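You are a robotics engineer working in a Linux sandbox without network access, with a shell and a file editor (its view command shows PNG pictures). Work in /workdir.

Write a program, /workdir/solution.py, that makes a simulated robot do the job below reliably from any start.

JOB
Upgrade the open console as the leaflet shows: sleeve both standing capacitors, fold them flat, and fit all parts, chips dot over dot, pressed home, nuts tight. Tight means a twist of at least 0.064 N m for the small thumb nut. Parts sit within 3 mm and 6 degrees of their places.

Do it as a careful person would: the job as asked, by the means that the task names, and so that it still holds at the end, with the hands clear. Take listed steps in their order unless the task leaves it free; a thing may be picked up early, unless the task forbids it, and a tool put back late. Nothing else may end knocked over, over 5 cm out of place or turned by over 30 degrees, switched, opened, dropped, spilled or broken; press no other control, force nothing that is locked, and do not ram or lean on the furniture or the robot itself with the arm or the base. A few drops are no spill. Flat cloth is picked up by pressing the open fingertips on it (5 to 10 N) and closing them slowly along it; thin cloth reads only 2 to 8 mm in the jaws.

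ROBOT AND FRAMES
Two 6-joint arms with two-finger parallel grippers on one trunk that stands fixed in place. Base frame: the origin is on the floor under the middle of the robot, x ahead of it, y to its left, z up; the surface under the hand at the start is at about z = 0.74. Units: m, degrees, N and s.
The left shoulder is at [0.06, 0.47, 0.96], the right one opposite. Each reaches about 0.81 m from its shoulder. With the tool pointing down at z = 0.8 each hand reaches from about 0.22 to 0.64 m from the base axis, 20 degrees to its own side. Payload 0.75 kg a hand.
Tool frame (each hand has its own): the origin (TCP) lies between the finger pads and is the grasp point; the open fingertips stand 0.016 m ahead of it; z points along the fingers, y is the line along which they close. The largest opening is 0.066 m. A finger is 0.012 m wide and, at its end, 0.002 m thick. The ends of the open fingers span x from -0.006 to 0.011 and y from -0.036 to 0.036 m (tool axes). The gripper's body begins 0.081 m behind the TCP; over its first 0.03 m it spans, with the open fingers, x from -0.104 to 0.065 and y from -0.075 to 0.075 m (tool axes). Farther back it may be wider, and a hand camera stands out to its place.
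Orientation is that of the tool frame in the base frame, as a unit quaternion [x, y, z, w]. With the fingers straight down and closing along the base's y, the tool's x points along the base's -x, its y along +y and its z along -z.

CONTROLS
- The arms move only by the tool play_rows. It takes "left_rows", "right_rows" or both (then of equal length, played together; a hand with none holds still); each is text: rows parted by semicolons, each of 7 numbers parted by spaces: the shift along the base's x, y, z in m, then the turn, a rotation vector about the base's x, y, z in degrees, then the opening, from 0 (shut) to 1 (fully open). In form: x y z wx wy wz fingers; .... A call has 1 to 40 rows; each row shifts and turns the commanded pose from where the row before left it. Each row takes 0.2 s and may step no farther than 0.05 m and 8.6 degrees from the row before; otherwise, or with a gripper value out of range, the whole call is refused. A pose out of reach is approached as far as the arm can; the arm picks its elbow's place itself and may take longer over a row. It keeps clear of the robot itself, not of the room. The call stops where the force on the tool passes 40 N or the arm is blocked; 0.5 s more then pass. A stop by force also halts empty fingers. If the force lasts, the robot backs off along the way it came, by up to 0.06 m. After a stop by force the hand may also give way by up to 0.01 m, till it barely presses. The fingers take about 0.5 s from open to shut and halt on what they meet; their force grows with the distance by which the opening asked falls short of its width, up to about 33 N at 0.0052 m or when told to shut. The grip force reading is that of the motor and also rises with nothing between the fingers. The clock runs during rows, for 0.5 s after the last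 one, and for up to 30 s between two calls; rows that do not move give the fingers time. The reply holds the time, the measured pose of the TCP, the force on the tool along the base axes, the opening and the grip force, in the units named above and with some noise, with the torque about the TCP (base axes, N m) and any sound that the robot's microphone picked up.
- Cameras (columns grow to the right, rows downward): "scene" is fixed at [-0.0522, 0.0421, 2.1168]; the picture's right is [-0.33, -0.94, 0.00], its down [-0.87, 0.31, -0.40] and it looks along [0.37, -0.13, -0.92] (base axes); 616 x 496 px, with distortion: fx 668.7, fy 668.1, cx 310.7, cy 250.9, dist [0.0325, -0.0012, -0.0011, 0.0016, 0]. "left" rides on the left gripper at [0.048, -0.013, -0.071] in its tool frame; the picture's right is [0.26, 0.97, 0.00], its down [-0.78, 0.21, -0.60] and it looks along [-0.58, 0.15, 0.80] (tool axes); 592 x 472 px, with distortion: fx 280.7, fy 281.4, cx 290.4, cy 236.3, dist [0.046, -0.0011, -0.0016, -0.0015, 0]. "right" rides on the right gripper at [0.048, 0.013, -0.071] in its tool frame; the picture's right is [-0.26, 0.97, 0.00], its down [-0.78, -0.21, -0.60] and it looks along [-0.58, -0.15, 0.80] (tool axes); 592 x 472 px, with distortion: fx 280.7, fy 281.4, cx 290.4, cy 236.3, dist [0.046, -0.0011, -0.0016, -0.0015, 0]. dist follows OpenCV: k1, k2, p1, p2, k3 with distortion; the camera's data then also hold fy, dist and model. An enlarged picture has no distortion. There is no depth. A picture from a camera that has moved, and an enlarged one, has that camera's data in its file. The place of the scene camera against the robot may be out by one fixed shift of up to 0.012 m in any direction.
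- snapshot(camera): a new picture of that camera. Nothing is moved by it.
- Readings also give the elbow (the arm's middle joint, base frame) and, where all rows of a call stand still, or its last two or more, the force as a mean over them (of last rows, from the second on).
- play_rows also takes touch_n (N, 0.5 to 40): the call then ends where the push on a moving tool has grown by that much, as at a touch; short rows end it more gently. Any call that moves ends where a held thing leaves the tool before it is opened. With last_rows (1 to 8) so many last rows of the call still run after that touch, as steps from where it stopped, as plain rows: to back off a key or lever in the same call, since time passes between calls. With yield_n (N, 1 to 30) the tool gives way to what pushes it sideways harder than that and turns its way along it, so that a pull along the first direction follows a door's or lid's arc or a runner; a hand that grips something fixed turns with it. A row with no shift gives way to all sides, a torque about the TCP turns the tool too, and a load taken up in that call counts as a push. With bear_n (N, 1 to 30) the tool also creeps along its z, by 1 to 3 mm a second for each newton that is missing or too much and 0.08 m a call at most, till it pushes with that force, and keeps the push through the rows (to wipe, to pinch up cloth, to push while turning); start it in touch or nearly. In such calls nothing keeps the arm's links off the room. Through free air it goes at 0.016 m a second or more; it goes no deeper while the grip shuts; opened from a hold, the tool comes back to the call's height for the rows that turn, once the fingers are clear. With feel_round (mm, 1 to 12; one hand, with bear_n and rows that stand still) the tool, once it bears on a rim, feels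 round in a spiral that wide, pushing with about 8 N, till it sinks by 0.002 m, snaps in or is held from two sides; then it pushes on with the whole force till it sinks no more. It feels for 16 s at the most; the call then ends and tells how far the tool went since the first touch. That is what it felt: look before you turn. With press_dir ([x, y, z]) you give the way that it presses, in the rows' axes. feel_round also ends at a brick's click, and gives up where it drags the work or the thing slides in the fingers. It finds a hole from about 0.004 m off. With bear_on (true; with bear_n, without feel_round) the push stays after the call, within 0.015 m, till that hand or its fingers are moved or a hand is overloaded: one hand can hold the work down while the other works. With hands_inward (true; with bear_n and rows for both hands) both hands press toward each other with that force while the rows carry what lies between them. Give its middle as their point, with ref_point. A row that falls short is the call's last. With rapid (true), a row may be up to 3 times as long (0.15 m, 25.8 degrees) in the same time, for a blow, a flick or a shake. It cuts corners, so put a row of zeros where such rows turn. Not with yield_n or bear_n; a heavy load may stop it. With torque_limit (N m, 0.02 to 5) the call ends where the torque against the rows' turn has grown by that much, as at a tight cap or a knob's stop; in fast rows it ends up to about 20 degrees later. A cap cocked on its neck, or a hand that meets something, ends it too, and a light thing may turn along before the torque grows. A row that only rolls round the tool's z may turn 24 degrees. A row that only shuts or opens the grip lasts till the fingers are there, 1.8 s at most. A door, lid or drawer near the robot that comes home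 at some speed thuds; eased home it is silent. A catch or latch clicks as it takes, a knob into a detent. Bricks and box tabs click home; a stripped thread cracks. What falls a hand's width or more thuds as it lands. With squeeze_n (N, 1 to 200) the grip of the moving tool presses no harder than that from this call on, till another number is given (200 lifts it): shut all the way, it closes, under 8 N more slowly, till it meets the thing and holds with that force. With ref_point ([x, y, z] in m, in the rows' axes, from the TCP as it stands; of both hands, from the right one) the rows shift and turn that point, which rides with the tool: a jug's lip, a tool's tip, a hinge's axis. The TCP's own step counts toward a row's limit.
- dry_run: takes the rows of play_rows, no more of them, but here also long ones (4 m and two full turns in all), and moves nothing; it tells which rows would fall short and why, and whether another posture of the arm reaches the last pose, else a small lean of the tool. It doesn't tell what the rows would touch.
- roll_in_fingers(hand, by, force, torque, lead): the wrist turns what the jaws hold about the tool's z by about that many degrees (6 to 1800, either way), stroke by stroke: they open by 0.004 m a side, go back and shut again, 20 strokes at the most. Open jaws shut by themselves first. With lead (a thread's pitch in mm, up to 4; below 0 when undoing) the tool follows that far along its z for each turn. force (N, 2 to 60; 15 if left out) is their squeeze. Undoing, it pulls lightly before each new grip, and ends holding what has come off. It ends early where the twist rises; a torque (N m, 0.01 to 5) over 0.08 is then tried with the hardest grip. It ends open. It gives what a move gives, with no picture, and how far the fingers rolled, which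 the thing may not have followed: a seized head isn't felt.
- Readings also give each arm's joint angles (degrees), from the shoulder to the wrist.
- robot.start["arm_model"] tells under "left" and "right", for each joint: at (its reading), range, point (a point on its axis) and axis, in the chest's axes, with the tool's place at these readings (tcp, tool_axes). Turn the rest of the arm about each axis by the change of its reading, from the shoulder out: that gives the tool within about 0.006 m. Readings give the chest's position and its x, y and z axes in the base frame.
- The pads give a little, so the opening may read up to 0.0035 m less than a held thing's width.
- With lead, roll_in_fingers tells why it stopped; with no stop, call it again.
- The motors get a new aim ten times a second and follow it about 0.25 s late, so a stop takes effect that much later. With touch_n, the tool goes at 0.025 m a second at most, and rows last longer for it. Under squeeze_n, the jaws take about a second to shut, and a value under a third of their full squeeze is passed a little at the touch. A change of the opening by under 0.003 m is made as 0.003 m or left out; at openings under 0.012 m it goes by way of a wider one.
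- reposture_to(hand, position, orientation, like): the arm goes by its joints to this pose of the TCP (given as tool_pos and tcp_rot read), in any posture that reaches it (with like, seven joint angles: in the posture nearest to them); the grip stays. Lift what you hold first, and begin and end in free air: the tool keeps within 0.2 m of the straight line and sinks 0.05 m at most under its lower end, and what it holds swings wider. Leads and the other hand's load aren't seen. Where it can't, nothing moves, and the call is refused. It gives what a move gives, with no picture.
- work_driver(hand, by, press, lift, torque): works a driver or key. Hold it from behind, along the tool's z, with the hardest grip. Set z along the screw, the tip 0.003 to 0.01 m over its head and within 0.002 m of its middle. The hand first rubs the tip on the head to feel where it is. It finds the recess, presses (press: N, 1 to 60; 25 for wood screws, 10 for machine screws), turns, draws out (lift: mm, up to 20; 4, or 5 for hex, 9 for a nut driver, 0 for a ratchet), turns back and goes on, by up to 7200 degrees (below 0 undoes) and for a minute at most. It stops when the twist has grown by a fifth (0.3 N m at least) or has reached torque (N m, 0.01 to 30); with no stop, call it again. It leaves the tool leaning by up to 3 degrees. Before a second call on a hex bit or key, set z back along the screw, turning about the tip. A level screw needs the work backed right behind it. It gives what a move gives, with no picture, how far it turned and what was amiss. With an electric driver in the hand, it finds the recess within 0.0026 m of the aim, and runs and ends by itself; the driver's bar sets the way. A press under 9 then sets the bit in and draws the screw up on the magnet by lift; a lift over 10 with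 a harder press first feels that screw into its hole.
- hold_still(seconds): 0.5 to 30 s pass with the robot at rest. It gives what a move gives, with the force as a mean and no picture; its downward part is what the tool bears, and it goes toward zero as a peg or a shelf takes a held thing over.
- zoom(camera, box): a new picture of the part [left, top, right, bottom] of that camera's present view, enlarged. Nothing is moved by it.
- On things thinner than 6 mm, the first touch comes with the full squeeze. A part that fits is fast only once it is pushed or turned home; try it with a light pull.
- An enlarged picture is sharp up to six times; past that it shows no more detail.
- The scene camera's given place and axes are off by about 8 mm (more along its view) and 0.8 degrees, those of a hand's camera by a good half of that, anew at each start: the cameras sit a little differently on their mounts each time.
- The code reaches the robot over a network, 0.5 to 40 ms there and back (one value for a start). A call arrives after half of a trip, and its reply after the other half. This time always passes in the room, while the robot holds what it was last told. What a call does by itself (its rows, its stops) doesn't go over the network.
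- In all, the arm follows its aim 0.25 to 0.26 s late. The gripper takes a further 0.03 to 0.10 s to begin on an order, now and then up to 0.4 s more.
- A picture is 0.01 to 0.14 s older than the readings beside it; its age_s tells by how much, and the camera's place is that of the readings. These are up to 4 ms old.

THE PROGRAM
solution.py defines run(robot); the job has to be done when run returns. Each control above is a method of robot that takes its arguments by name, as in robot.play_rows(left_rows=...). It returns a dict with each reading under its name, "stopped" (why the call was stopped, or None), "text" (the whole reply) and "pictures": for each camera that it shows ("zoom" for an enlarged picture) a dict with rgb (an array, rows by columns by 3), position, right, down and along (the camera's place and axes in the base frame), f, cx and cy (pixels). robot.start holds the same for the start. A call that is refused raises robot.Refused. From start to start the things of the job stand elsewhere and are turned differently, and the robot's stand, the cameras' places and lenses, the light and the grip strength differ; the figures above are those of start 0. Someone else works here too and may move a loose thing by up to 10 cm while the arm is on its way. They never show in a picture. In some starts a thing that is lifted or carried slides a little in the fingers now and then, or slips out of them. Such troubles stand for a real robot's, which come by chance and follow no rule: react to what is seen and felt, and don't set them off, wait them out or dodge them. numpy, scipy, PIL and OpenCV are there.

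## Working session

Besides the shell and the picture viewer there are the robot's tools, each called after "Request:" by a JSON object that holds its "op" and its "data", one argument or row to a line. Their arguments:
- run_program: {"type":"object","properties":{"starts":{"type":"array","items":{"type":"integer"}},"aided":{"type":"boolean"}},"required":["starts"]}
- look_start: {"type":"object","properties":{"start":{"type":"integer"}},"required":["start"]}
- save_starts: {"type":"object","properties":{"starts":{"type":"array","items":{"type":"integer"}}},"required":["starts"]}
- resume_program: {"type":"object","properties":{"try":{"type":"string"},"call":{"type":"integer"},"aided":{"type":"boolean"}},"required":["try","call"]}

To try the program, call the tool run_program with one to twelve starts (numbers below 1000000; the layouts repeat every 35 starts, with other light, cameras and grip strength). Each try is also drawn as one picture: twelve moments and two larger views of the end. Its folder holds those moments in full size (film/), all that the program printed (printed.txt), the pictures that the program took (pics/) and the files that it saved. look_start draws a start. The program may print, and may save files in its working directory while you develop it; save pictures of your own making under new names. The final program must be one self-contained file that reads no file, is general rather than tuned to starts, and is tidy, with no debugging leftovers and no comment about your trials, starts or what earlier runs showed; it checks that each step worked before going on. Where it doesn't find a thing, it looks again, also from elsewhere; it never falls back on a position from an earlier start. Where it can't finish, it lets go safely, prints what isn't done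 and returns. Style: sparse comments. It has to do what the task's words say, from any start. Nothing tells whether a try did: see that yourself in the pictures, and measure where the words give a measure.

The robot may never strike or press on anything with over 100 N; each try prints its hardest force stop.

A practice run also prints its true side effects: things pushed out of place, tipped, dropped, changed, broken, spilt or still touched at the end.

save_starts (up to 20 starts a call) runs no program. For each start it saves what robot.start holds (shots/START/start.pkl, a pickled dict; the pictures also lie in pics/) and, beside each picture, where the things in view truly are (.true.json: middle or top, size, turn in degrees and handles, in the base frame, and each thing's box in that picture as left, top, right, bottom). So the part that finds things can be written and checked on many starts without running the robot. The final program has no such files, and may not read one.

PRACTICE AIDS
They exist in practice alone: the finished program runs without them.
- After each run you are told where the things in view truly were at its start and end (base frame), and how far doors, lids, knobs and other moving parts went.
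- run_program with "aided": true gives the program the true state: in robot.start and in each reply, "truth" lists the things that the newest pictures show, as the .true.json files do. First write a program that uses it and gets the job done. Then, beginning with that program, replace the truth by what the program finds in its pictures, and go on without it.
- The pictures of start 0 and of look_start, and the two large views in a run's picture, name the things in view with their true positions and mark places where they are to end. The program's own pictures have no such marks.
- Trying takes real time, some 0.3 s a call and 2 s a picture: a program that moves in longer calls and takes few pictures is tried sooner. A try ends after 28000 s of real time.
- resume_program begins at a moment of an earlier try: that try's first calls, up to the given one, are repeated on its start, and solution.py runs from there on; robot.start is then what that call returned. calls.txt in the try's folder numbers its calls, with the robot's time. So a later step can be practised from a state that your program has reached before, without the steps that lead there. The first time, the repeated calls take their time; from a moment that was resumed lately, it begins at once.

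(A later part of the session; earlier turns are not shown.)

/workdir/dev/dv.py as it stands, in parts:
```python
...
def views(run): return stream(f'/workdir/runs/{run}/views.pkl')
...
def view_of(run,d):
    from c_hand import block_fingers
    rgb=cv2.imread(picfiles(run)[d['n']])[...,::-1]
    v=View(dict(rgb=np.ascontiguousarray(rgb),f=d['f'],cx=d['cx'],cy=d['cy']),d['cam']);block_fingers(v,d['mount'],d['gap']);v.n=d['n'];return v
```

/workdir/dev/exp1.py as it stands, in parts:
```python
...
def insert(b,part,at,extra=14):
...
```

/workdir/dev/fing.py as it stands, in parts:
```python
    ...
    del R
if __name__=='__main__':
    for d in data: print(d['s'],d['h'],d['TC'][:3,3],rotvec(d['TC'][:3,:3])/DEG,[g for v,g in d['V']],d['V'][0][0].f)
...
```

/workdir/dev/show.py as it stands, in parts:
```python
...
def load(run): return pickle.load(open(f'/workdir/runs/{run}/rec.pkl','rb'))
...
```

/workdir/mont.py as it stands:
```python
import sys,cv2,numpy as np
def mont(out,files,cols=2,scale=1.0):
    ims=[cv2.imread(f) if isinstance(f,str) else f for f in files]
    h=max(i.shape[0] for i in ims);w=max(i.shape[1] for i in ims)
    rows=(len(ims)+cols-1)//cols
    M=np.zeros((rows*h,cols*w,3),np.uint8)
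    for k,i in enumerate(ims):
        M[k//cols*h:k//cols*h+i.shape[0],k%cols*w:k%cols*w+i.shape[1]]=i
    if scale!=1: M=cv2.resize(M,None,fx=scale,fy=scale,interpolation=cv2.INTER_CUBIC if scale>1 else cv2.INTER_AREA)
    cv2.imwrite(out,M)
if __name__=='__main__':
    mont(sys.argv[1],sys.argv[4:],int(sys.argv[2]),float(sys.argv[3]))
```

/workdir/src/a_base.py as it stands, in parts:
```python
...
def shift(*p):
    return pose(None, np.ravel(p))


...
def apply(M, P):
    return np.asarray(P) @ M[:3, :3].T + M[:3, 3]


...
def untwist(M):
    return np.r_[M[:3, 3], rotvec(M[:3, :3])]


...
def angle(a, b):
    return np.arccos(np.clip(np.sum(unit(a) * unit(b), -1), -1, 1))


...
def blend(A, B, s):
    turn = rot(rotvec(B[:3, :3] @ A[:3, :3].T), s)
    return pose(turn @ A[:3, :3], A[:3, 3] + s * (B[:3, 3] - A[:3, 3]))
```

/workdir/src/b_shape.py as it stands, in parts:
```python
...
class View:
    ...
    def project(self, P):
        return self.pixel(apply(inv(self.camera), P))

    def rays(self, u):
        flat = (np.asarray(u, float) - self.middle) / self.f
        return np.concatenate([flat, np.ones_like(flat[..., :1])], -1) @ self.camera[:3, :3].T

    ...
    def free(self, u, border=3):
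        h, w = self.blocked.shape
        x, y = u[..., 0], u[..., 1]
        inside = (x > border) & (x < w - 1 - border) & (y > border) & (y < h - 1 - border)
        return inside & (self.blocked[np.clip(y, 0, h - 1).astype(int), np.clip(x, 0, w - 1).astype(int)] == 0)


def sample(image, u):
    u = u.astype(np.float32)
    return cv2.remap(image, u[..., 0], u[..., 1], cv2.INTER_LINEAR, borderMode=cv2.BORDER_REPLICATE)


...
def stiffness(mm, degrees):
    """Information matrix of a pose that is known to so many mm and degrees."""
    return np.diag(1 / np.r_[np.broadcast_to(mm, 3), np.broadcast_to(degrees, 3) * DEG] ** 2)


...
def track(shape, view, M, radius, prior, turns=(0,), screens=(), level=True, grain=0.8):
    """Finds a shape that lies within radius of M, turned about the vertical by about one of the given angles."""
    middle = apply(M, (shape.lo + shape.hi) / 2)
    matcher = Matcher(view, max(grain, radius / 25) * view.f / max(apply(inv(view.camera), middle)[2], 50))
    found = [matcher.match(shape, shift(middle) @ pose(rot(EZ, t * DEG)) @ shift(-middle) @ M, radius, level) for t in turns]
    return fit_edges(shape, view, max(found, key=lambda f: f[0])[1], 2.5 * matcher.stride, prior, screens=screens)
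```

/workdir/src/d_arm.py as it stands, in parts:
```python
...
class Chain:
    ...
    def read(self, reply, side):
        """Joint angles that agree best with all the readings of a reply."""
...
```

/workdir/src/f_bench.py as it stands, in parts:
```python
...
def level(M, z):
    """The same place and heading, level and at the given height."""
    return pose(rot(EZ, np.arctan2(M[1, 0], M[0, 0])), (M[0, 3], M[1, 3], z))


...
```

```bash
cd /workdir; cat src/i_hands.py dev/exp4.py dev/spy.py dev/aid.py dev/dv.py; cat solution.py
```

```text
from h_plan import *


# ---------------------------------------------------------------- handling

def about_middle(kind, M, mm, degrees):
    """A prior on a part's pose from doubts along the world's axes, about its middle."""
    return carried(stiffness(mm, degrees), inv(shift(apply(M, kind.middle))) @ M)


def load_points(kind, held):
    return apply(held, lattice(kind.outer.min(0), kind.outer.max(0), 12))


class Hands(Eyes):
    def refit(self, arm, part, radius, prior):
        kind = part.kind
        view = arm.look_at(part.middle, 2 * kind.radius + 2 * radius + 4)
        fit = track(kind.shape, view, part.pose, radius, prior, grain=0.4)
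        spy.log('refit', kind.name, fit.score, fit.seen, untwist(inv(part.pose) @ fit.pose) / [1, 1, 1, DEG, DEG, DEG]); spy.show(view, 'refit', (kind.shape, fit.pose))  #dev
        return fit

    def descend(self, arm, M, rises, tolerance=0.7):
        """Comes down to M by way of the given heights, trimming the aim at each."""
        for rise in rises:
            goal = shift(0, 0, rise) @ M
            for _ in range(3):
                arm.line(goal, learn=0.0)
                miss = apply(arm.tool, TIP_MIDDLE) - apply(goal, TIP_MIDDLE)
                spy.log('descend', rise, miss)  #dev
                if norm(miss[:2]) < tolerance + 0.12 * max(rise, 0) or rise < 2:
                    break
            if rise > 2:
                arm.correct(0.55, rest=0)
        return miss

    def pick(self, part, move):
        arm, kind = move.arm, part.kind
        self.clear_for(arm)
        part.pose = part.pose @ move.like
        arm.opening = min(move.width + 24, JAWS)
        travel(arm, arm.solve(shift(0, 0, 28) @ part.pose @ move.hold), self.terrain())
        fit = self.refit(arm, part, 12, about_middle(kind, part.pose, (6, 6, 1.2), (1, 1, 3)))
        if fit.score < 0.3:
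            raise Trouble(f'the {kind.name} is not where it was')
        part.pose = fit.pose
        tips = apply(part.pose @ move.hold, TIP_MIDDLE)[2]
        rise = np.clip(apply(part.pose, kind.outer)[:, 2].max() + 7 - tips, 9, 22)
        arm.line(shift(0, 0, rise) @ part.pose @ move.hold)
        part.pose = self.refit(arm, part, 3, about_middle(kind, part.pose, (2, 2, 0.8), (0.7, 0.7, 2))).pose
        arm.opening = move.openings[0]
        grasp = part.pose @ move.hold
        room = self.terrain([part]).tip_room(grasp[None], arm.opening)[0]
        depth = -max(room, 0) - 1.5 if room < 1.3 else 0
        miss = self.descend(arm, grasp, (rise - 3, 3, depth), 0.25 * (arm.opening - move.width))
        if miss[2] > 1.2 - depth:
            arm.line(shift(0, 0, depth - min(miss[2], 3)) @ grasp, learn=None)
        spy.log('at grasp', room, apply(arm.tool, TIP_MIDDLE) - apply(grasp, TIP_MIDDLE))  #dev
        held = inv(arm.tool) @ part.pose
        arm.grip(0, kind.squeeze)
        arm.send([], rest=3)
        spy.log('gripped', arm.gap, move.width, arm.reply[arm.side + '_gripper_force'])  #dev
        middle = apply(held, kind.middle)
        across = held[:3, move.axis] * np.sign(held[1, move.axis])
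        arm.held = arm.taken = shift(middle * [1, 0, 1]) @ pose(swing(across, EY)) @ shift(-middle) @ held
        arm.line(shift(0, 0, 28) @ arm.tool, learn=None)
        spy.log('lifted', arm.gap)  #dev
        if abs(arm.gap - move.width) > 3:
            raise Trouble(f'the {kind.name} was not caught')

    def hover(self, arm, part, M):
        """Carries the part to a pose in the air and sees how it sits in the fingers."""
        kind = part.kind
        travel(arm, arm.solve(M @ inv(arm.held)), self.terrain([part]), load_points(kind, arm.held))
        view = arm.look_at(apply(arm.tool @ arm.held, kind.middle), 2 * kind.radius + 10)
        fit = self.see_held(arm, part, view, 3)
        spy.show(view, 'held', (kind.shape, fit.pose))  #dev

    def let_go(self, arm, part, move):
        arm.relax()
        part.pose = arm.tool @ arm.held
        arm.grip(move.openings[1])
        arm.send([], rest=2)
        tips = apply(arm.tool, TIP_MIDDLE)[2]
        arm.line(shift(0, 0, np.clip(apply(part.pose, part.kind.outer)[:, 2].max() + 12 - tips, 16, 28)) @ arm.tool, learn=None)
        arm.grip(move.width + 24)

    def set_down(self, part, move):
        arm, kind = move.arm, part.kind
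        self.hover(arm, part, shift(0, 0, 24) @ move.target)
        self.descend(arm, move.target @ inv(arm.held), (10, 3, -1.5), 2)
        self.let_go(arm, part, move)
        part.pose = shift(0, 0, apply(move.target, kind.middle)[2] - part.middle[2]) @ part.pose
        fit = self.refit(arm, part, 8, about_middle(kind, part.pose, (4, 4, 1), (4, 4, 6)))
        part.pose = fit.pose

    def feel_in(self, arm, tool_at, start, rest, sways=3):
        """Lowers the tool till it bears, and feels round if that is above rest; returns the height reached.

        tool_at(height) gives the tool's pose.
        """
        def height():
            return (apply(arm.tool, TIP_MIDDLE) - apply(tool_at(0), TIP_MIDDLE))[2]

        self.descend(arm, tool_at(start - 2.5), (2.5,), 0.2)
        aim, pushed, tries = start, 0.0, 0
        while height() > rest - 4:
            before = height()
            if pushed < 3.8 + tries:
                step = 2 if before > start - 7 or before < rest + 4 or pushed else 4
                aim -= step
                arm.line(tool_at(aim), learn=None if pushed or before < rest + 3 else 0.0)
                fall = before - height()
                pushed = 0.0 if fall > 0.6 * step and (not pushed or fall > 2) else max(pushed + step - fall, 0)
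                spy.log('feel', aim, apply(arm.tool, TIP_MIDDLE) - apply(tool_at(0), TIP_MIDDLE), pushed, arm.force[2])  #dev
            elif before < rest + 1.4 or tries == sways:
                break
            else:
                tries += 1
                arm.sway(1 + tries)
                pushed = max(pushed - before + height(), 0)
                spy.log('wiggle', tries, aim, height())  #dev
        return height()

    def offer(self, part, move, entry, rest):
        """Lines the held part up over its seat and lowers it in."""
        arm, kind = move.arm, part.kind
        seat = inv(self.console) @ move.target

        def tool_at(height):
            return self.console @ shift(0, 0, height) @ seat @ inv(arm.held)

        self.hover(arm, part, self.console @ shift(0, 0, entry + 16) @ seat)
        for height in (entry + 9, entry + 5):
            view = arm.look_at(apply(self.console @ seat, kind.middle), 130)
            fit = self.see_held(arm, part, view)
            board = self.see_console(arm, view, [(kind.shape, fit.pose)])
            spy.show(view, 'both', (self.board(), board.pose), (kind.shape, fit.pose))  #dev
            if board.score > 0.5:
                at = apply(board.pose @ seat, kind.middle)
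                self.set_console(board.pose)
                self.console = shift(at - apply(self.console @ seat, kind.middle)) @ self.console
            arm.line(tool_at(height))
        return self.feel_in(arm, tool_at, entry + 2.5, rest), seat

    def upright_at(self, point, across=None, leans=(0, 8, 16, 24, 32, 40), gap=0.0, without=()):
        """The arm and the pose that best bring the fingertips to a point, closing along a given line if there is one."""
        R = hand_turns(leans, rolls=24)
        tools, land, best = poses(R, point - R @ TIP_MIDDLE), self.terrain(without), (np.inf, None, None)
        for arm in self.arms:
            cost = hand_cost(arm, tools, land, gap, lean_cost=1.5) + 0.1 * effort(np.nan_to_num(arm.solve(tools)), arm.goal)
            if across is not None:
                cost += 4 * (1 - np.abs(R[:, :, 1] @ across))
            if cost.min() < best[0]:
                best = cost.min(), arm, tools[np.argmin(cost)]
        if best[1] is None:
            raise Trouble('out of reach')
        return best[1:]

    def fold(self, k):
        """Pushes a capacitor over along its arc with the shut fingers."""
        def tip(a, clear):
            return apply(self.console @ pose(rot(EX, a * DEG), (*CAPACITORS[k], CAP_PIVOT)), [0, 4.3 + clear, 18])

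        arm, M = self.upright_at(tip(45, 1), self.console[:3, 1])
        self.clear_for(arm)

        def tool_at(point):
            return pose(M[:3, :3], point - M[:3, :3] @ TIP_MIDDLE)

        arm.opening = 30
        travel(arm, arm.solve(tool_at(tip(0, 13) + 30 * EZ)), self.terrain())
        view = arm.look_at(tip(45, 0), 130)
        board = self.see_console(arm, view)
        spy.show(view, 'fold', (self.board(), board.pose))  #dev
        if board.score > 0.5:
            self.set_console(board.pose)
        arm.opening = 0
        self.descend(arm, tool_at(tip(0, 13)), (14, 0), 1.5)
        arm.through(arm.solve(np.array([tool_at(tip(a, 2 - a / 45)) for a in range(0, 91, 6)])), learn=None)
        spy.log('folded', apply(arm.tool, TIP_MIDDLE) - tip(90, 0), arm.force)  #dev
        arm.line(tool_at(tip(90, -5)), learn=None)
        spy.log('folded', apply(arm.tool, TIP_MIDDLE) - tip(90, 0), arm.force)  #dev
        arm.line(tool_at(tip(90, 30)), learn=None)
        self.folded[k] = True
        return arm

    def see_held(self, arm, part, view, radius=1.5):
        kind, anchor = part.kind, arm.tool @ arm.taken
        prior = carried(stiffness((1, 0.3, 0.8), (1, 4, 1.5)), shift(-TIP_MIDDLE) @ arm.taken)
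        M = arm.tool @ arm.held
        M = Matcher(view, 0.35 * view.f / 90).match(kind.shape, M, radius, False)[1]
        fit = fit_edges(kind.shape, view, M, 0.8 * view.f / 90, prior, anchor)
        spy.log('held', fit.score, fit.seen, untwist(inv(shift(TIP_MIDDLE)) @ inv(arm.tool) @ fit.pose @ inv(arm.taken) @ shift(TIP_MIDDLE)) / [1, 1, 1, DEG, DEG, DEG])  #dev
        if fit.score > 0.4:
            arm.held = inv(arm.tool) @ fit.pose
        return fit

    def see_console(self, arm, view, screens=(), radius=5):
        fit = track(self.board(), view, self.console, radius, stiffness(4, 1), screens=screens, grain=0.5)
        spy.log('console', fit.score, fit.seen, untwist(inv(self.console) @ fit.pose) / [1, 1, 1, DEG, DEG, DEG])  #dev
        return fit
from exp2 import *
ENTRY={SLEEVE:(30,0),BOOT:(4,1),MEMORY:(4,1),GRAPHICS:(4,1),SPACER:(19,0),CARD:(9,1),NUT:(6,4),LID:(9,1),SINK:(17,0),JACK:(7,1),GUIDE:(15,0)}
def setup(robot):
    n=int(os.getcwd().split('start')[-1]);o=offline(n%35)
    b=Hands(robot);b.prepare();spy.log('true console',o.console[:3,3],o.tray[:3,3]);b.survey()
    b.parts,b.surveyed=o.parts,True
    return b,n//35
def top_press(b,part,seat):
    kind=part.kind;top=kind.outer[:,2].max();P=apply(b.console@seat,[0,0,top])
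    across=b.console[:3,:3]@(unit(np.array([1,1,0.])) if kind is GUIDE else EX)
    arm,M=b.upright_at(P+EZ,across,without=[part]);b.clear_for(arm)
    gap={GUIDE:25,SINK:16}.get(kind,0);R=M[:3,:3]
    tip=TIP_MIDDLE+[np.clip(-R[2,0]/.06,-1,1)*4.5,0,0]
    at=lambda h:pose(R,apply(b.console@seat,[0,0,top+h])-R@tip)
    arm.opening=30;travel(arm,arm.solve(at(22)),b.terrain());v=arm.look_at(P,120)
    g=b.see_console(arm,v,[(kind.shape,part.pose)])
    if g.score>.5: b.set_console(g.pose)
    arm.grip(gap,200);b.descend(arm,at(0),(10,),1);b.feel_in(arm,at,5,0,0)
    z0=lambda:apply(inv(b.console@seat)@arm.tool,tip)-[0,0,top]
    spy.log('touch',arm.side,'lean',angle(R[:,2],-EZ)/DEG,z0(),arm.force,arm.q/DEG);arm.relax();arm.heard=[]
    try:
        for F in (10,18,25,31):
            arm.push([[0,0,-F]],rest=3);spy.log('top press',F,z0(),arm.force,arm.heard)
            if arm.heard: break
    except Trouble as t: spy.log('stop',t,z0(),text(arm.reply))
    arm.relax();arm.line(at(22),learn=None);arm.grip(45)
    return arm
def screw(b,arm,part,seat,var):
    z0=lambda: apply(inv(b.console@seat)@arm.tool,[0,0,TIP])
    tz=lambda: round(float(arm.torque@arm.chain.tool(arm.q)[:3,2]),3)
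    def see(tag):
        v=arm.look_at(apply(b.console@seat,NUT.middle),90);g=b.see_console(arm,v,[(NUT.shape,b.console@seat)])
        fs=[fit_edges(NUT.shape,v,g.pose@shift(0,0,h)@seat,6,stiffness((.2,.2,1.5),1)) for h in(0,2,4)];f=max(fs,key=lambda f:f.score)
        h=(inv(g.pose@seat)@f.pose)[2,3];spy.log('nut',f.score,h);spy.show(v,tag,(b.board(),g.pose),(NUT.shape,f.pose))
        if g.score>.5: b.set_console(g.pose)
        return h
    arm.relax();q0=arm.q.copy();R=arm.tool_at(np.r_[arm.q[:5],-150*DEG])[:3,:3]
    home=lambda: arm.solve(pose(R,apply(b.console@seat,[0,0,5])-R@[1,0,TIP]))
    def back(look):
        arm.opening=21;arm.goal=np.r_[home()[:5],arm.q[5]];arm.slack*=0;arm.send([arm.command()],rest=2)
        arm.roll(home(),(arm.goal[5]-150*DEG)/2);arm.correct(.6);a=z0();arm.roll(home(),-150*DEG);arm.correct(.6);spy.log('back',a,z0())
        h=see('open') if look else None
        for _ in range(2):
            if norm((arm.tool[:3,3]-arm.tool_at(home())[:3,3])*[1,1,.4])<1: break
            arm.roll(home(),-150*DEG);arm.correct(.6);spy.log('again',z0())
        return h
    spy.log('bear',z0(),arm.q/DEG,tz());h=4
    for k in range(12):
        try:
            arm.roll(arm.solve(shift(0,0,-2)@arm.tool) if k==0 else home(),150*DEG);spy.log('turn',k,z0(),'tz',tz(),'e5',(arm.goal-arm.q)[5]/DEG,arm.gap,text(arm.reply))
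        except Trouble as t: spy.log('stop',t,arm.q[5]/DEG,tz(),z0(),text(arm.reply))
        h=back(k==0 or h<1.8) or h-.58
        if h<.25: break
        arm.grip(0,15);arm.send([],rest=2);spy.log('shut',z0(),arm.gap)
    for k in range(2):
        arm.grip(0,200);arm.send([],rest=2);spy.log('shut hard',z0(),arm.gap)
        try:
            if var==0 and k==0:
                for a in range(-140,60,10):
                    arm.roll(home(),a*DEG,rest=2);t=[tz()]
                    for _ in range(2): arm.send([],rest=1);t.append(tz())
                    spy.log('step',a,np.mean(t),'e5',(arm.goal-arm.q)[5]/DEG,arm.gap,text(arm.reply))
                    if np.mean(t)>.17: break
            else:
                arm.roll(home(),100*DEG,pace=.8,torque_limit=.08);spy.log('no stop',z0(),tz(),arm.gap,text(arm.reply))
        except Trouble as t: spy.log('stop',t,arm.q[5]/DEG,tz(),z0(),arm.gap,text(arm.reply))
        back(True)
    if var:
        arm.roll(home(),0);arm.grip(0,200);arm.send([],rest=2)
        for a in range(-4,-50,-4):
            arm.roll(home(),a*DEG,rest=2);t=[tz()]
            for _ in range(2): arm.send([],rest=1);t.append(tz())
            spy.log('undo',a,np.mean(t),'e5',(arm.goal-arm.q)[5]/DEG,arm.gap,text(arm.reply))
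def fit_part(b,part,at,e):
    kind=part.kind
    if kind is SLEEVE: orient(b,part)
    for _ in range(5):
        m=plan(b,part,b.console@shift(at),lean_cost=2 if kind is NUT else .7)
        b.pick(part,m)
        if m.final: break
        b.set_down(part,m)
    arm=m.arm;arm.heard=[]
    left,seat=b.offer(part,m,*ENTRY[kind]);spy.log('left',kind.name,left)
    z0=lambda: apply(inv(b.console)@arm.tool@arm.held,kind.middle)-apply(seat,kind.middle)
    if kind is NUT: screw(b,arm,part,seat,e==6)
    if ENTRY[kind][1]==1:
        arm.grip(0,200);arm.relax()
        for F in (10,18,24):
            if not arm.heard: arm.push([[0,0,-F]],rest=3);spy.log('press',F,z0(),arm.force,arm.heard)
    b.let_go(arm,part,m)
    if kind is SLEEVE: arm.line(shift(0,0,8)@arm.tool)
    result(b,arm,part,seat)
    if kind in (BOOT,MEMORY,GRAPHICS,SINK,GUIDE) and not arm.heard and left<3:
        arm=top_press(b,part,seat);result(b,arm,part,seat)
def run(robot):
    robot=spy.start(robot)
    try:
        b,e=setup(robot)
        for i in {1:(),2:(2,3,4),3:(5,6,7,8),6:(5,6,7,8),4:(0,1),5:(12,14,2,3)}[e]:
            k,at=STEPS[i]
            P=sorted([p for p in b.parts if p.kind is k and p.seat is None and (p.t['tilt'] in(0,180) or k is SLEEVE)],key=lambda p:p.t['tilt'])
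            try:
                if P: fit_part(b,P[0],at,e)
            except Trouble as t:
                spy.log('TROUBLE',t)
                for a in b.arms: a.grip(min(a.gap+10,66))
        for a in b.arms: b.park(a)
    except Exception: spy.log(traceback.format_exc())
import pickle,time,os,numpy as np,cv2
class Spy:
    """counts calls, gathers truth, logs replies"""
    def __init__(s,robot):
        s._r=robot;s.start=robot.start;s.Refused=robot.Refused;s.n=0;s.truth=[];s.t=0
        s.f=open('replies.pkl','wb');s._keep('start',{},robot.start)
    def _keep(s,name,kw,r):
        for t in r.get('truth') or []:
            s.truth=[o for o in s.truth if o['name']!=t['name'] or (np.linalg.norm(np.subtract(o['centre'],t['centre']))>0.008 and any(k in t['name'] for k in('sleeve','spacer','nut','static','capac')))]+[t]
        s.t=r.get('t',s.t)
        d={k:v for k,v in r.items() if k!='pictures'};d['pictures']={c:{k:v for k,v in p.items() if k!='rgb'} for c,p in (r.get('pictures') or {}).items()}
        pickle.dump((s.n,name,kw,d),s.f);s.f.flush()
    def __getattr__(s,name):
        def call(**kw):
            s.n+=1
            r=getattr(s._r,name)(**kw);s._keep(name,kw,r);return r
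        return call
S=None
def start(robot):
    global S,F,V
    S=Spy(robot);F=open('log.txt','w');V=open('views.pkl','wb');np.set_printoptions(precision=2,suppress=True,linewidth=200);return S
def log(*a):
    if S is None: print(*a);return
    print(f'[{S.n} {S.t:.0f}s]',*[round(float(x),2) if isinstance(x,(float,np.floating)) else x for x in a],file=F,flush=True)
def keep(view,arm,**kw):
    if S is None: return
    view.n=S.n
    pickle.dump(dict(n=S.n,side=arm.side,cam=view.camera,mount=arm.mount,gap=arm.gap,f=view.f,cx=view.middle[0],cy=view.middle[1],**kw),V);V.flush()
def state(tag,**kw):
    if S is not None: pickle.dump(dict(n=S.n,tag=tag,**kw),V);V.flush()
def show(view,tag,*items):
    if S is None: return
    from a_base import inv,apply
    im=np.ascontiguousarray((255*(view.rgb[...,::-1]/255.)**.75).astype(np.uint8))
    for (shape,M),col in zip(items,[(0,255,255),(255,0,255),(0,0,255)]+[(255,255,0)]*50):
        L=inv(view.camera)@M
        for u in view.pixel(apply(L,shape.edges(inv(L)[:3,3])[0])):
            if np.abs(u).max()<3000: cv2.circle(im,tuple((u*16).astype(int)),14,col,-1,cv2.LINE_AA,4)
    cv2.putText(im,f'{getattr(view,"n",S.n)} {tag}',(4,16),0,0.55,(0,255,255),2)
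    os.makedirs('dbg',exist_ok=True);cv2.imwrite(f'dbg/{getattr(view,"n",S.n):04d}_{tag.split()[0]}.jpg',im,[1,85])
import sys; sys.path[:0]=['/workdir/dev','/workdir/src']
from h_plan import *
import json,pickle
NAMES={'shrink sleeve':SLEEVE,'boot chip':BOOT,'static memory chip':MEMORY,'nylon spacer':SPACER,'upgrade card':CARD,'small thumb nut':NUT,'graphics chip':GRAPHICS,'modulator lid':LID,'heat sink':SINK,'jack block':JACK,'cartridge guide':GUIDE}
def guesses(t):
    k=NAMES[t['name']];c=np.array(t['centre'])*1000;tl=t['tilt']*DEG
    Rs=[rot(EZ,t['yaw']*DEG)] if tl==0 else [rot(EZ,(t['yaw']+d)*DEG)@rot(ax,s*tl) for d in(0,90,180,270) for ax in(EX,EY) for s in(-1,1)]
    return [pose(R,c-R@k.middle) for R in Rs]
def offline(s,drag=(0,0)):
    class R: start=pickle.load(open(f'/workdir/shots/{s}/start.pkl','rb'))
    b=Bench(R);T={}
    for c in('scene','left','right'):
        for t in json.load(open(f'/workdir/shots/{s}/pics/000_{c}.true.json'))['things']: T[t['name'],tuple(t['centre'])]=t
    for t in T.values():
        if t['name'] in NAMES:
            k=NAMES[t['name']];G=guesses(t)
            if k is JACK and t['tilt']: G=[M for M in G if (M[2,0]>.9 if t['tilt']==90 else M[2,0]<-.3)] or G
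            elif t['tilt']==90 and k is not SLEEVE: G=[M for M in G if abs(M[2,1])>.9]
            b.parts.append(Part(k,G[0]));b.parts[-1].t=t
            if k is LID: b.tray=shift(*(np.array(t['centre'][:2])*1000-[65,295]),FLOOR)
        elif 'console' in t['name']: b.console=pose(rot(EZ,t['yaw']*DEG),np.r_[np.array(t['centre'][:2])*1000+drag,FLOOR])
    b.surveyed=True
    return b
import sys; sys.path[:0]=['/workdir/src','/workdir/dev','/workdir']
from b_shape import *
import pickle
from mont import mont
def load(run): return pickle.load(open(f'/workdir/runs/{run}/rec.pkl','rb'))
def camera_of(p):
    u,_,v=np.linalg.svd(np.array([p['right'],p['down'],p['along']]).T)
    return pose(u@v,np.array(p['position'])*1000)
def truthB(tr):
    t=[t for t in tr if t['name']=='open console'][0]
    return pose(rot(EZ,t['yaw']*DEG),[t['centre'][0]*1000,t['centre'][1]*1000,745])
def draw(view,shape,M,label=None,im=None,col=(0,255,255),scale=1):
    if im is None:
        im=np.ascontiguousarray(view.rgb[...,::-1]).copy()
        if scale!=1: im=cv2.resize(im,None,fx=scale,fy=scale,interpolation=cv2.INTER_CUBIC)
    L=inv(view.camera)@M
    P=shape.edges(inv(L)[:3,3])[0]
    for u in view.pixel(apply(L,P)):
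        if np.abs(u).max()<3000: cv2.circle(im,tuple((((u+.5)*scale-.5)*16).astype(int)),12,col,-1,cv2.LINE_AA,4)
    if label is not None: cv2.putText(im,str(label),(4,16),0,0.55,(0,255,255),2)
    return im
from scipy.spatial.transform import Rotation as Ro
def toolof(r,h): return pose(Ro.from_quat(r[h+'_tcp_rot']).as_matrix(),np.array(r[h+'_tool_pos'])*1000)
np.set_printoptions(precision=2,suppress=True,linewidth=170)
def stream(path):
    out=[];f=open(path,'rb')
    while True:
        try: out.append(pickle.load(f))
        except EOFError: return out
def replies(run): return stream(f'/workdir/runs/{run}/replies.pkl')
def views(run): return stream(f'/workdir/runs/{run}/views.pkl')
import glob,functools,os
@functools.lru_cache(None)
def picfiles(run):
    calls=[int(l.split()[0]) for l in open(f'/workdir/runs/{run}/calls.txt') if l.split()[-1]=='zoom']
    files=sorted(glob.glob(f'/workdir/runs/{run}/pics/*_zoom.png'),key=lambda f:int(os.path.basename(f).split('_')[0]))
    return dict(zip(calls,files))
def view_of(run,d):
    from c_hand import block_fingers
    rgb=cv2.imread(picfiles(run)[d['n']])[...,::-1]
    v=View(dict(rgb=np.ascontiguousarray(rgb),f=d['f'],cx=d['cx'],cy=d['cy']),d['cam']);block_fingers(v,d['mount'],d['gap']);v.n=d['n'];return v
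import sys; sys.path[:0]=['/workdir/dev','/workdir/src']
from exp4 import run
```

```bash
cd /workdir; for r in runs/011_*; do echo $r; grep -h -E "tray|true console|square" $r/log.txt; done; cat > dev/sv.py <<'E'
from dv import *
def survey(run):
    vs=views(run);st=[v for v in vs if v.get('tag')=='survey'][0]
    byn={v['n']:v for v in vs if 'cam' in v}
    return [view_of(run,byn[n]) for n in st['views']],st,[byn[n] for n in st['views']]
if __name__=='__main__':
    V,st,D=survey(sys.argv[1])
    ims=[]
    for v in V:
        im=np.ascontiguousarray(v.rgb[...,::-1]);im[v.blocked>0]//=2
        ray=v.rays(np.array(v.rgb.shape[1::-1])/2)
        cv2.putText(im,f'{v.n} {angle(ray,-EZ)/DEG:.0f}',(4,26),0,0.9,(0,255,255),2);ims.append(cv2.resize(im,None,fx=.55,fy=.55,interpolation=cv2.INTER_AREA))
    print(V[0].rgb.shape,V[0].f)
    h,w=ims[0].shape[:2];ims=[cv2.resize(i,(w,h)) for i in ims]
    cv2.imwrite('tmp/sv.jpg',np.vstack([np.hstack(ims[i:i+6]) for i in range(0,18,6)]),[1,90])
E
cd dev; python3 -c "
import sys,os;os.chdir('/workdir');sys.argv=['x','011_start113'];sys.path.insert(0,'dev');exec(open('dev/sv.py').read())"
```

```text
runs/011_start113
[54 101s] square 943.28 [424.55 -51.45 745.    -0.    -0.    -1.57]
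[54 101s] true console [425. -50. 745.] [405. -50. 745.]
[57 104s] tray 0.55 425.55 [404.38 -50.79 745.36  -0.13  -0.08  -0.07]
[88 139s] tray 0.65 486.3 [405.01 -51.08 745.46   0.14   0.02   0.14]
runs/011_start114
[54 99s] square 943.81 [469.36 -49.93 745.    -0.    -0.    -1.58]
[54 99s] true console [475. -50. 745.] [455. -50. 745.]
[58 104s] tray 0.53 448.75 [449.91 -49.83 745.55  -0.16  -0.06  -0.45]
[89 136s] tray 0.67 486.3 [449.12 -49.25 745.39   0.09   0.02  -0.23]
runs/011_start151
[54 106s] square 939.42 [472.03 -57.63 745.    -0.    -0.    -1.59]
[54 106s] true console [475. -50. 745.] [455. -50. 745.]
[57 109s] tray 0.55 448.1 [450.73 -57.38 745.52  -0.2   -0.01  -0.89]
[88 143s] tray 0.68 482.25 [450.65 -56.46 745.53   0.2    0.07  -0.91]
runs/011_start152
[59 116s] square 940.84 [468.29 -48.19 745.     0.     0.    -1.56]
[59 116s] true console [475. -50. 745.] [455. -50. 745.]
[62 119s] tray 0.67 423.55 [448.59 -48.28 745.44  -0.17   0.03   0.29]
[93 154s] tray 0.56 471.2 [449.61 -48.21 745.53   0.2   -0.04   0.62]
runs/011_start188
[61 113s] square 935.69 [481.09 -54.62 745.    -0.    -0.    -1.58]
[61 113s] true console [475. -50. 745.] [455. -50. 745.]
[64 116s] tray 0.62 440.35 [460.41 -54.57 745.52  -0.11  -0.02  -0.55]
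[95 149s] tray 0.64 484.95 [460.17 -54.1  745.43   0.15   0.01  -0.21]
runs/011_start192
[55 105s] square 936.62 [474.09 -45.3  745.     0.     0.    -1.56]
[55 105s] true console [475. -50. 745.] [455. -50. 745.]
[58 108s] tray 0.58 424.55 [453.73 -45.53 745.4   -0.17   0.02   0.58]
[89 142s] tray 0.66 476.25 [454.33 -45.42 745.45   0.18  -0.04   0.79]
runs/011_start210
[54 98s] square 941.04 [432.82 -69.47 745.     0.     0.     1.55]
[54 98s] true console [434. -70. 745.] [455. -50. 745.]
[57 101s] tray 0.58 432.65 [453.8  -51.01 745.05  -0.05   0.05   0.14]
[88 135s] tray 0.66 479.25 [454.62 -50.25 745.5    0.22  -0.05   0.14]
runs/011_start216
[55 104s] square 944.41 [ 475.35 -101.05  745.      0.      0.     -1.57]
[55 104s] true console [ 475. -100.  745.] [ 455. -100.  745.]
[58 108s] tray 0.63 428.9 [ 458.42 -103.07  745.48   -0.2    -0.1    -0.12]
[89 141s] tray 0.62 471.2 [ 457.79 -100.4   745.45    0.19   -0.06    0.43]
runs/011_start39
[56 103s] square 938.67 [479.62 -66.   745.     0.     0.     1.66]
[56 103s] true console [472. -70. 745.] [ 455. -100.  745.]
[59 106s] tray 0.69 422.95 [462.95 -96.25 745.52  -0.13   0.01   0.52]
[90 140s] tray 0.68 478.25 [463.26 -97.   745.37   0.1    0.01   0.83]
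runs/011_start50
[54 105s] square 949.7 [473.06 -50.91 745.    -0.    -0.    -1.57]
[54 105s] true console [475. -50. 745.] [455. -50. 745.]
[57 109s] tray 0.6 423.55 [453.31 -51.41 745.34  -0.18  -0.03  -0.3 ]
[88 141s] tray 0.66 485.3 [454.1  -51.81 745.49   0.12   0.01  -0.07]
runs/011_start84
[54 107s] square 944.47 [524.37 -48.47 745.     0.     0.    -1.57]
[54 107s] true console [525. -50. 745.] [505. -50. 745.]
[58 113s] tray 0.6 422.45 [503.73 -48.74 745.7   -0.27   0.05   0.11]
[89 151s] tray 0.66 477.45 [506.23 -49.12 745.27   0.16  -0.03   0.35]
runs/011_start86
[56 107s] square 938.44 [434.45 -33.11 745.     0.     0.    -1.55]
[56 107s] true console [432. -30. 745.] [469. -64. 745.]
[59 110s] tray 0.08 438.2 [449.39 -46.14 745.04  -0.02   0.03  -0.01]
[90 145s] tray 0.2 474.55 [451.32 -64.37 745.2    0.09   0.04  -0.09]
(476, 592, 3) 553.7
```

View /workdir/tmp/sv.jpg

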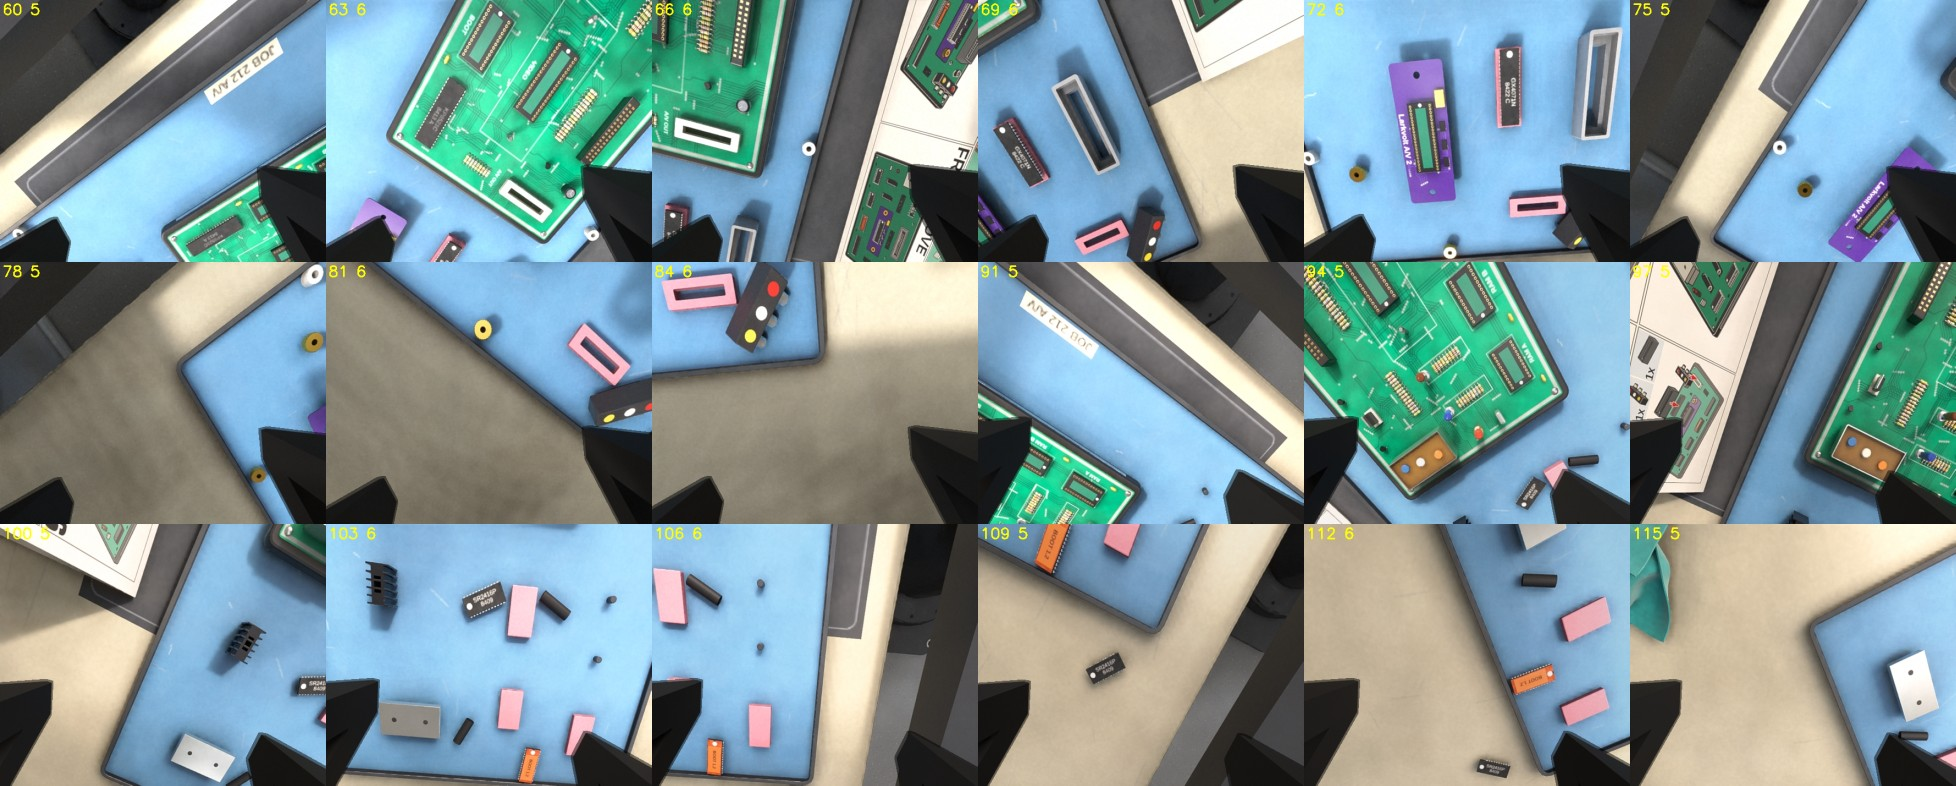

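```bash
cd /workdir; python3 mont.py tmp/m.png 3 0.9 runs/011_start86/dbg/*tray*.jpg shots/16/pics/000_scene.png; python3 - <<'E'
import json,glob
for s in range(20):
    T={}
    for c in('scene','left','right'):
        for t in json.load(open(f'/workdir/shots/{s}/pics/000_{c}.true.json'))['things']: T[t['name'],tuple(t['centre'])]=t
    print(s,[(t['name'][:8],[round(v*1000) for v in t['centre']],t['yaw']) for t in T.values() if any(k in t['name'] for k in('console','lid'))], sorted(set(t['name'] for t in T.values()))  if s==16 else '')
E
```

```text
0 [('open con', [434, -70, 766], 89.0), ('modulato', [520, 245, 757], -90.0)] 
1 [('open con', [475, -50, 766], -90.0), ('modulato', [520, 245, 757], -90.0)] 
2 [('open con', [525, -50, 766], -90.0), ('modulato', [570, 245, 757], -90.0)] 
3 [('open con', [525, -100, 766], -90.0), ('modulato', [570, 195, 757], -90.0)] 
4 [('open con', [472, -70, 766], 95.0), ('modulato', [520, 195, 757], -90.0)] 
5 [('open con', [475, -50, 766], -90.0), ('modulato', [520, 245, 757], -90.0)] 
6 [('open con', [475, -100, 766], -90.0), ('modulato', [520, 195, 757], -90.0)] 
7 [('open con', [475, -50, 766], -90.0), ('modulato', [520, 245, 757], -90.0)] 
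8 [('open con', [425, -50, 766], -90.0), ('modulato', [470, 245, 757], -90.0)] 
9 [('open con', [475, -50, 766], -90.0), ('modulato', [520, 245, 757], -90.0)] 
10 [('open con', [525, -50, 766], -90.0), ('modulato', [570, 245, 757], -90.0)] 
11 [('open con', [475, -50, 766], -90.0), ('modulato', [520, 245, 757], -90.0)] 
12 [('open con', [475, -50, 766], -90.0), ('modulato', [520, 245, 757], -90.0)] 
13 [('open con', [475, -50, 766], -90.0), ('modulato', [520, 245, 757], -90.0)] 
14 [('open con', [525, -50, 766], -90.0), ('modulato', [570, 245, 757], -90.0)] 
15 [('open con', [475, -50, 766], -90.0), ('modulato', [520, 245, 757], -90.0)] 
16 [('open con', [432, -30, 766], -88.0), ('modulato', [534, 231, 757], -90.0)] ['boot chip', 'cartridge guide', 'graphics chip', 'heat sink', 'jack block', 'modulator lid', 'nylon spacer', 'open console', 'shrink sleeve', 'small thumb nut', 'static memory chip', 'upgrade card']
17 [('open con', [475, -50, 766], -90.0), ('modulato', [520, 245, 757], -90.0)] 
18 [('open con', [472, -22, 766], 95.0), ('modulato', [520, 245, 757], -90.0)] 
19 [('open con', [475, -50, 766], -90.0), ('modulato', [520, 245, 757], -90.0)] 
```

View /workdir/tmp/m.png

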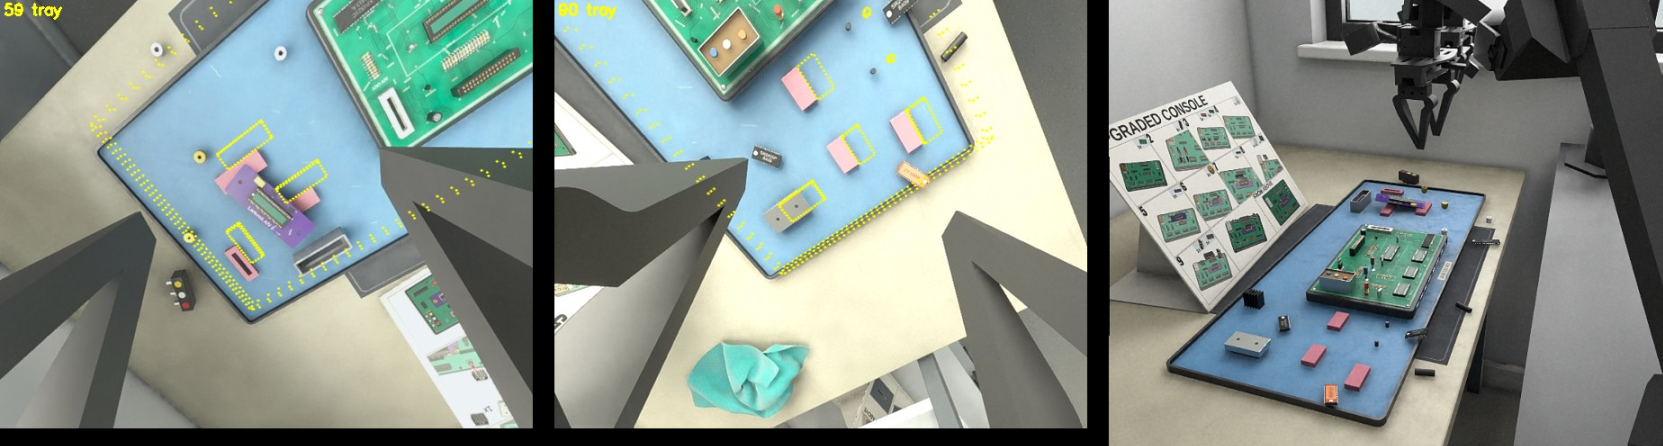

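```bash
cd /workdir; cat >> dev/sv.py <<'E'
def tray_of(run):
    from f_bench import TRAY,level,FLOOR
    vs=views(run);st=[v for v in vs if v.get('tag')=='survey'][0];cams=[v for v in vs if 'cam' in v]
    k=[i for i,v in enumerate(cams) if v['n'] in(st['views'][0],st['views'][9])]
    out=[]
    for i in k:
        view=view_of(run,cams[i-1]);M=shift(*(st['console'][:2,3]-[20,0]),FLOOR)
        fits=[track(TRAY,view,shift(x,y,0)@M,25,stiffness((20,20,1),(.3,.3,1)),grain=1.6) for x in(-40,0,40) for y in(-40,0,40)]
        f=max(fits,key=lambda f:f.score);out.append(f.pose)
    return level(blend(*out,.5),FLOOR)
def mosaic(V,tray,z=745,s=1.0):
    g=np.stack(np.meshgrid(np.arange(-470,470,s),np.arange(-230,230,s)),-1)[::-1,::-1]
    P=apply(tray,np.concatenate([g[...,::-1],np.full(g.shape[:2]+(1,),z-745.)],-1))
    out=np.zeros(g.shape[:2]+(3,),np.uint8);best=np.full(g.shape[:2],9.)
    for v in V:
        u=v.project(P);a=np.where(v.free(u),angle(P-v.camera[:3,3],-EZ),9)
        im=sample(v.rgb,u);m=a<best;out[m]=im[m];best=np.minimum(a,best)
    return out
E
cat > dev/t14.py <<'E'
from sv import *
import time
ims=[];T={}
for s in (113,114,216,210,188,192,151,152,84,86,50,39):
    run=f'011_start{s}';V,st,D=survey(run);t=time.time();T[run]=tray_of(run);print(s,untwist(T[run])[[0,1,5]],time.time()-t)
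    ims.append(mosaic(V,T[run])[...,::-1])
pickle.dump(T,open('/workdir/tmp/trays.pkl','wb'))
cv2.imwrite('/workdir/tmp/mo1.jpg',np.vstack([np.hstack(ims[i:i+2]) for i in (0,2,4)]),[1,90])
cv2.imwrite('/workdir/tmp/mo2.jpg',np.vstack([np.hstack(ims[i:i+2]) for i in (6,8,10)]),[1,90])
E
sed -i "s/^if __name__=='__main__':/if 0:/" dev/sv.py; cd dev; OMP_NUM_THREADS=1 python3 t14.py
```

```text
113 [404.67 -50.93   0.  ] 4.298823356628418
114 [449.42 -49.55  -0.01] 3.013326406478882
216 [ 458.11 -101.73    0.  ] 3.004138231277466
210 [454.18 -50.72   0.  ] 2.926746368408203
188 [460.31 -54.34  -0.01] 3.1818017959594727
192 [454.01 -45.49   0.01] 2.8761394023895264
151 [450.82 -56.92  -0.02] 3.2669577598571777
152 [449.07 -48.25   0.01] 2.9904441833496094
84 [504.99 -48.95   0.  ] 3.1215715408325195
86 [470.95 -66.42  -0.  ] 3.3210484981536865
50 [453.72 -51.61  -0.  ] 3.078638792037964
39 [463.02 -96.64   0.01] 3.296929359436035
```

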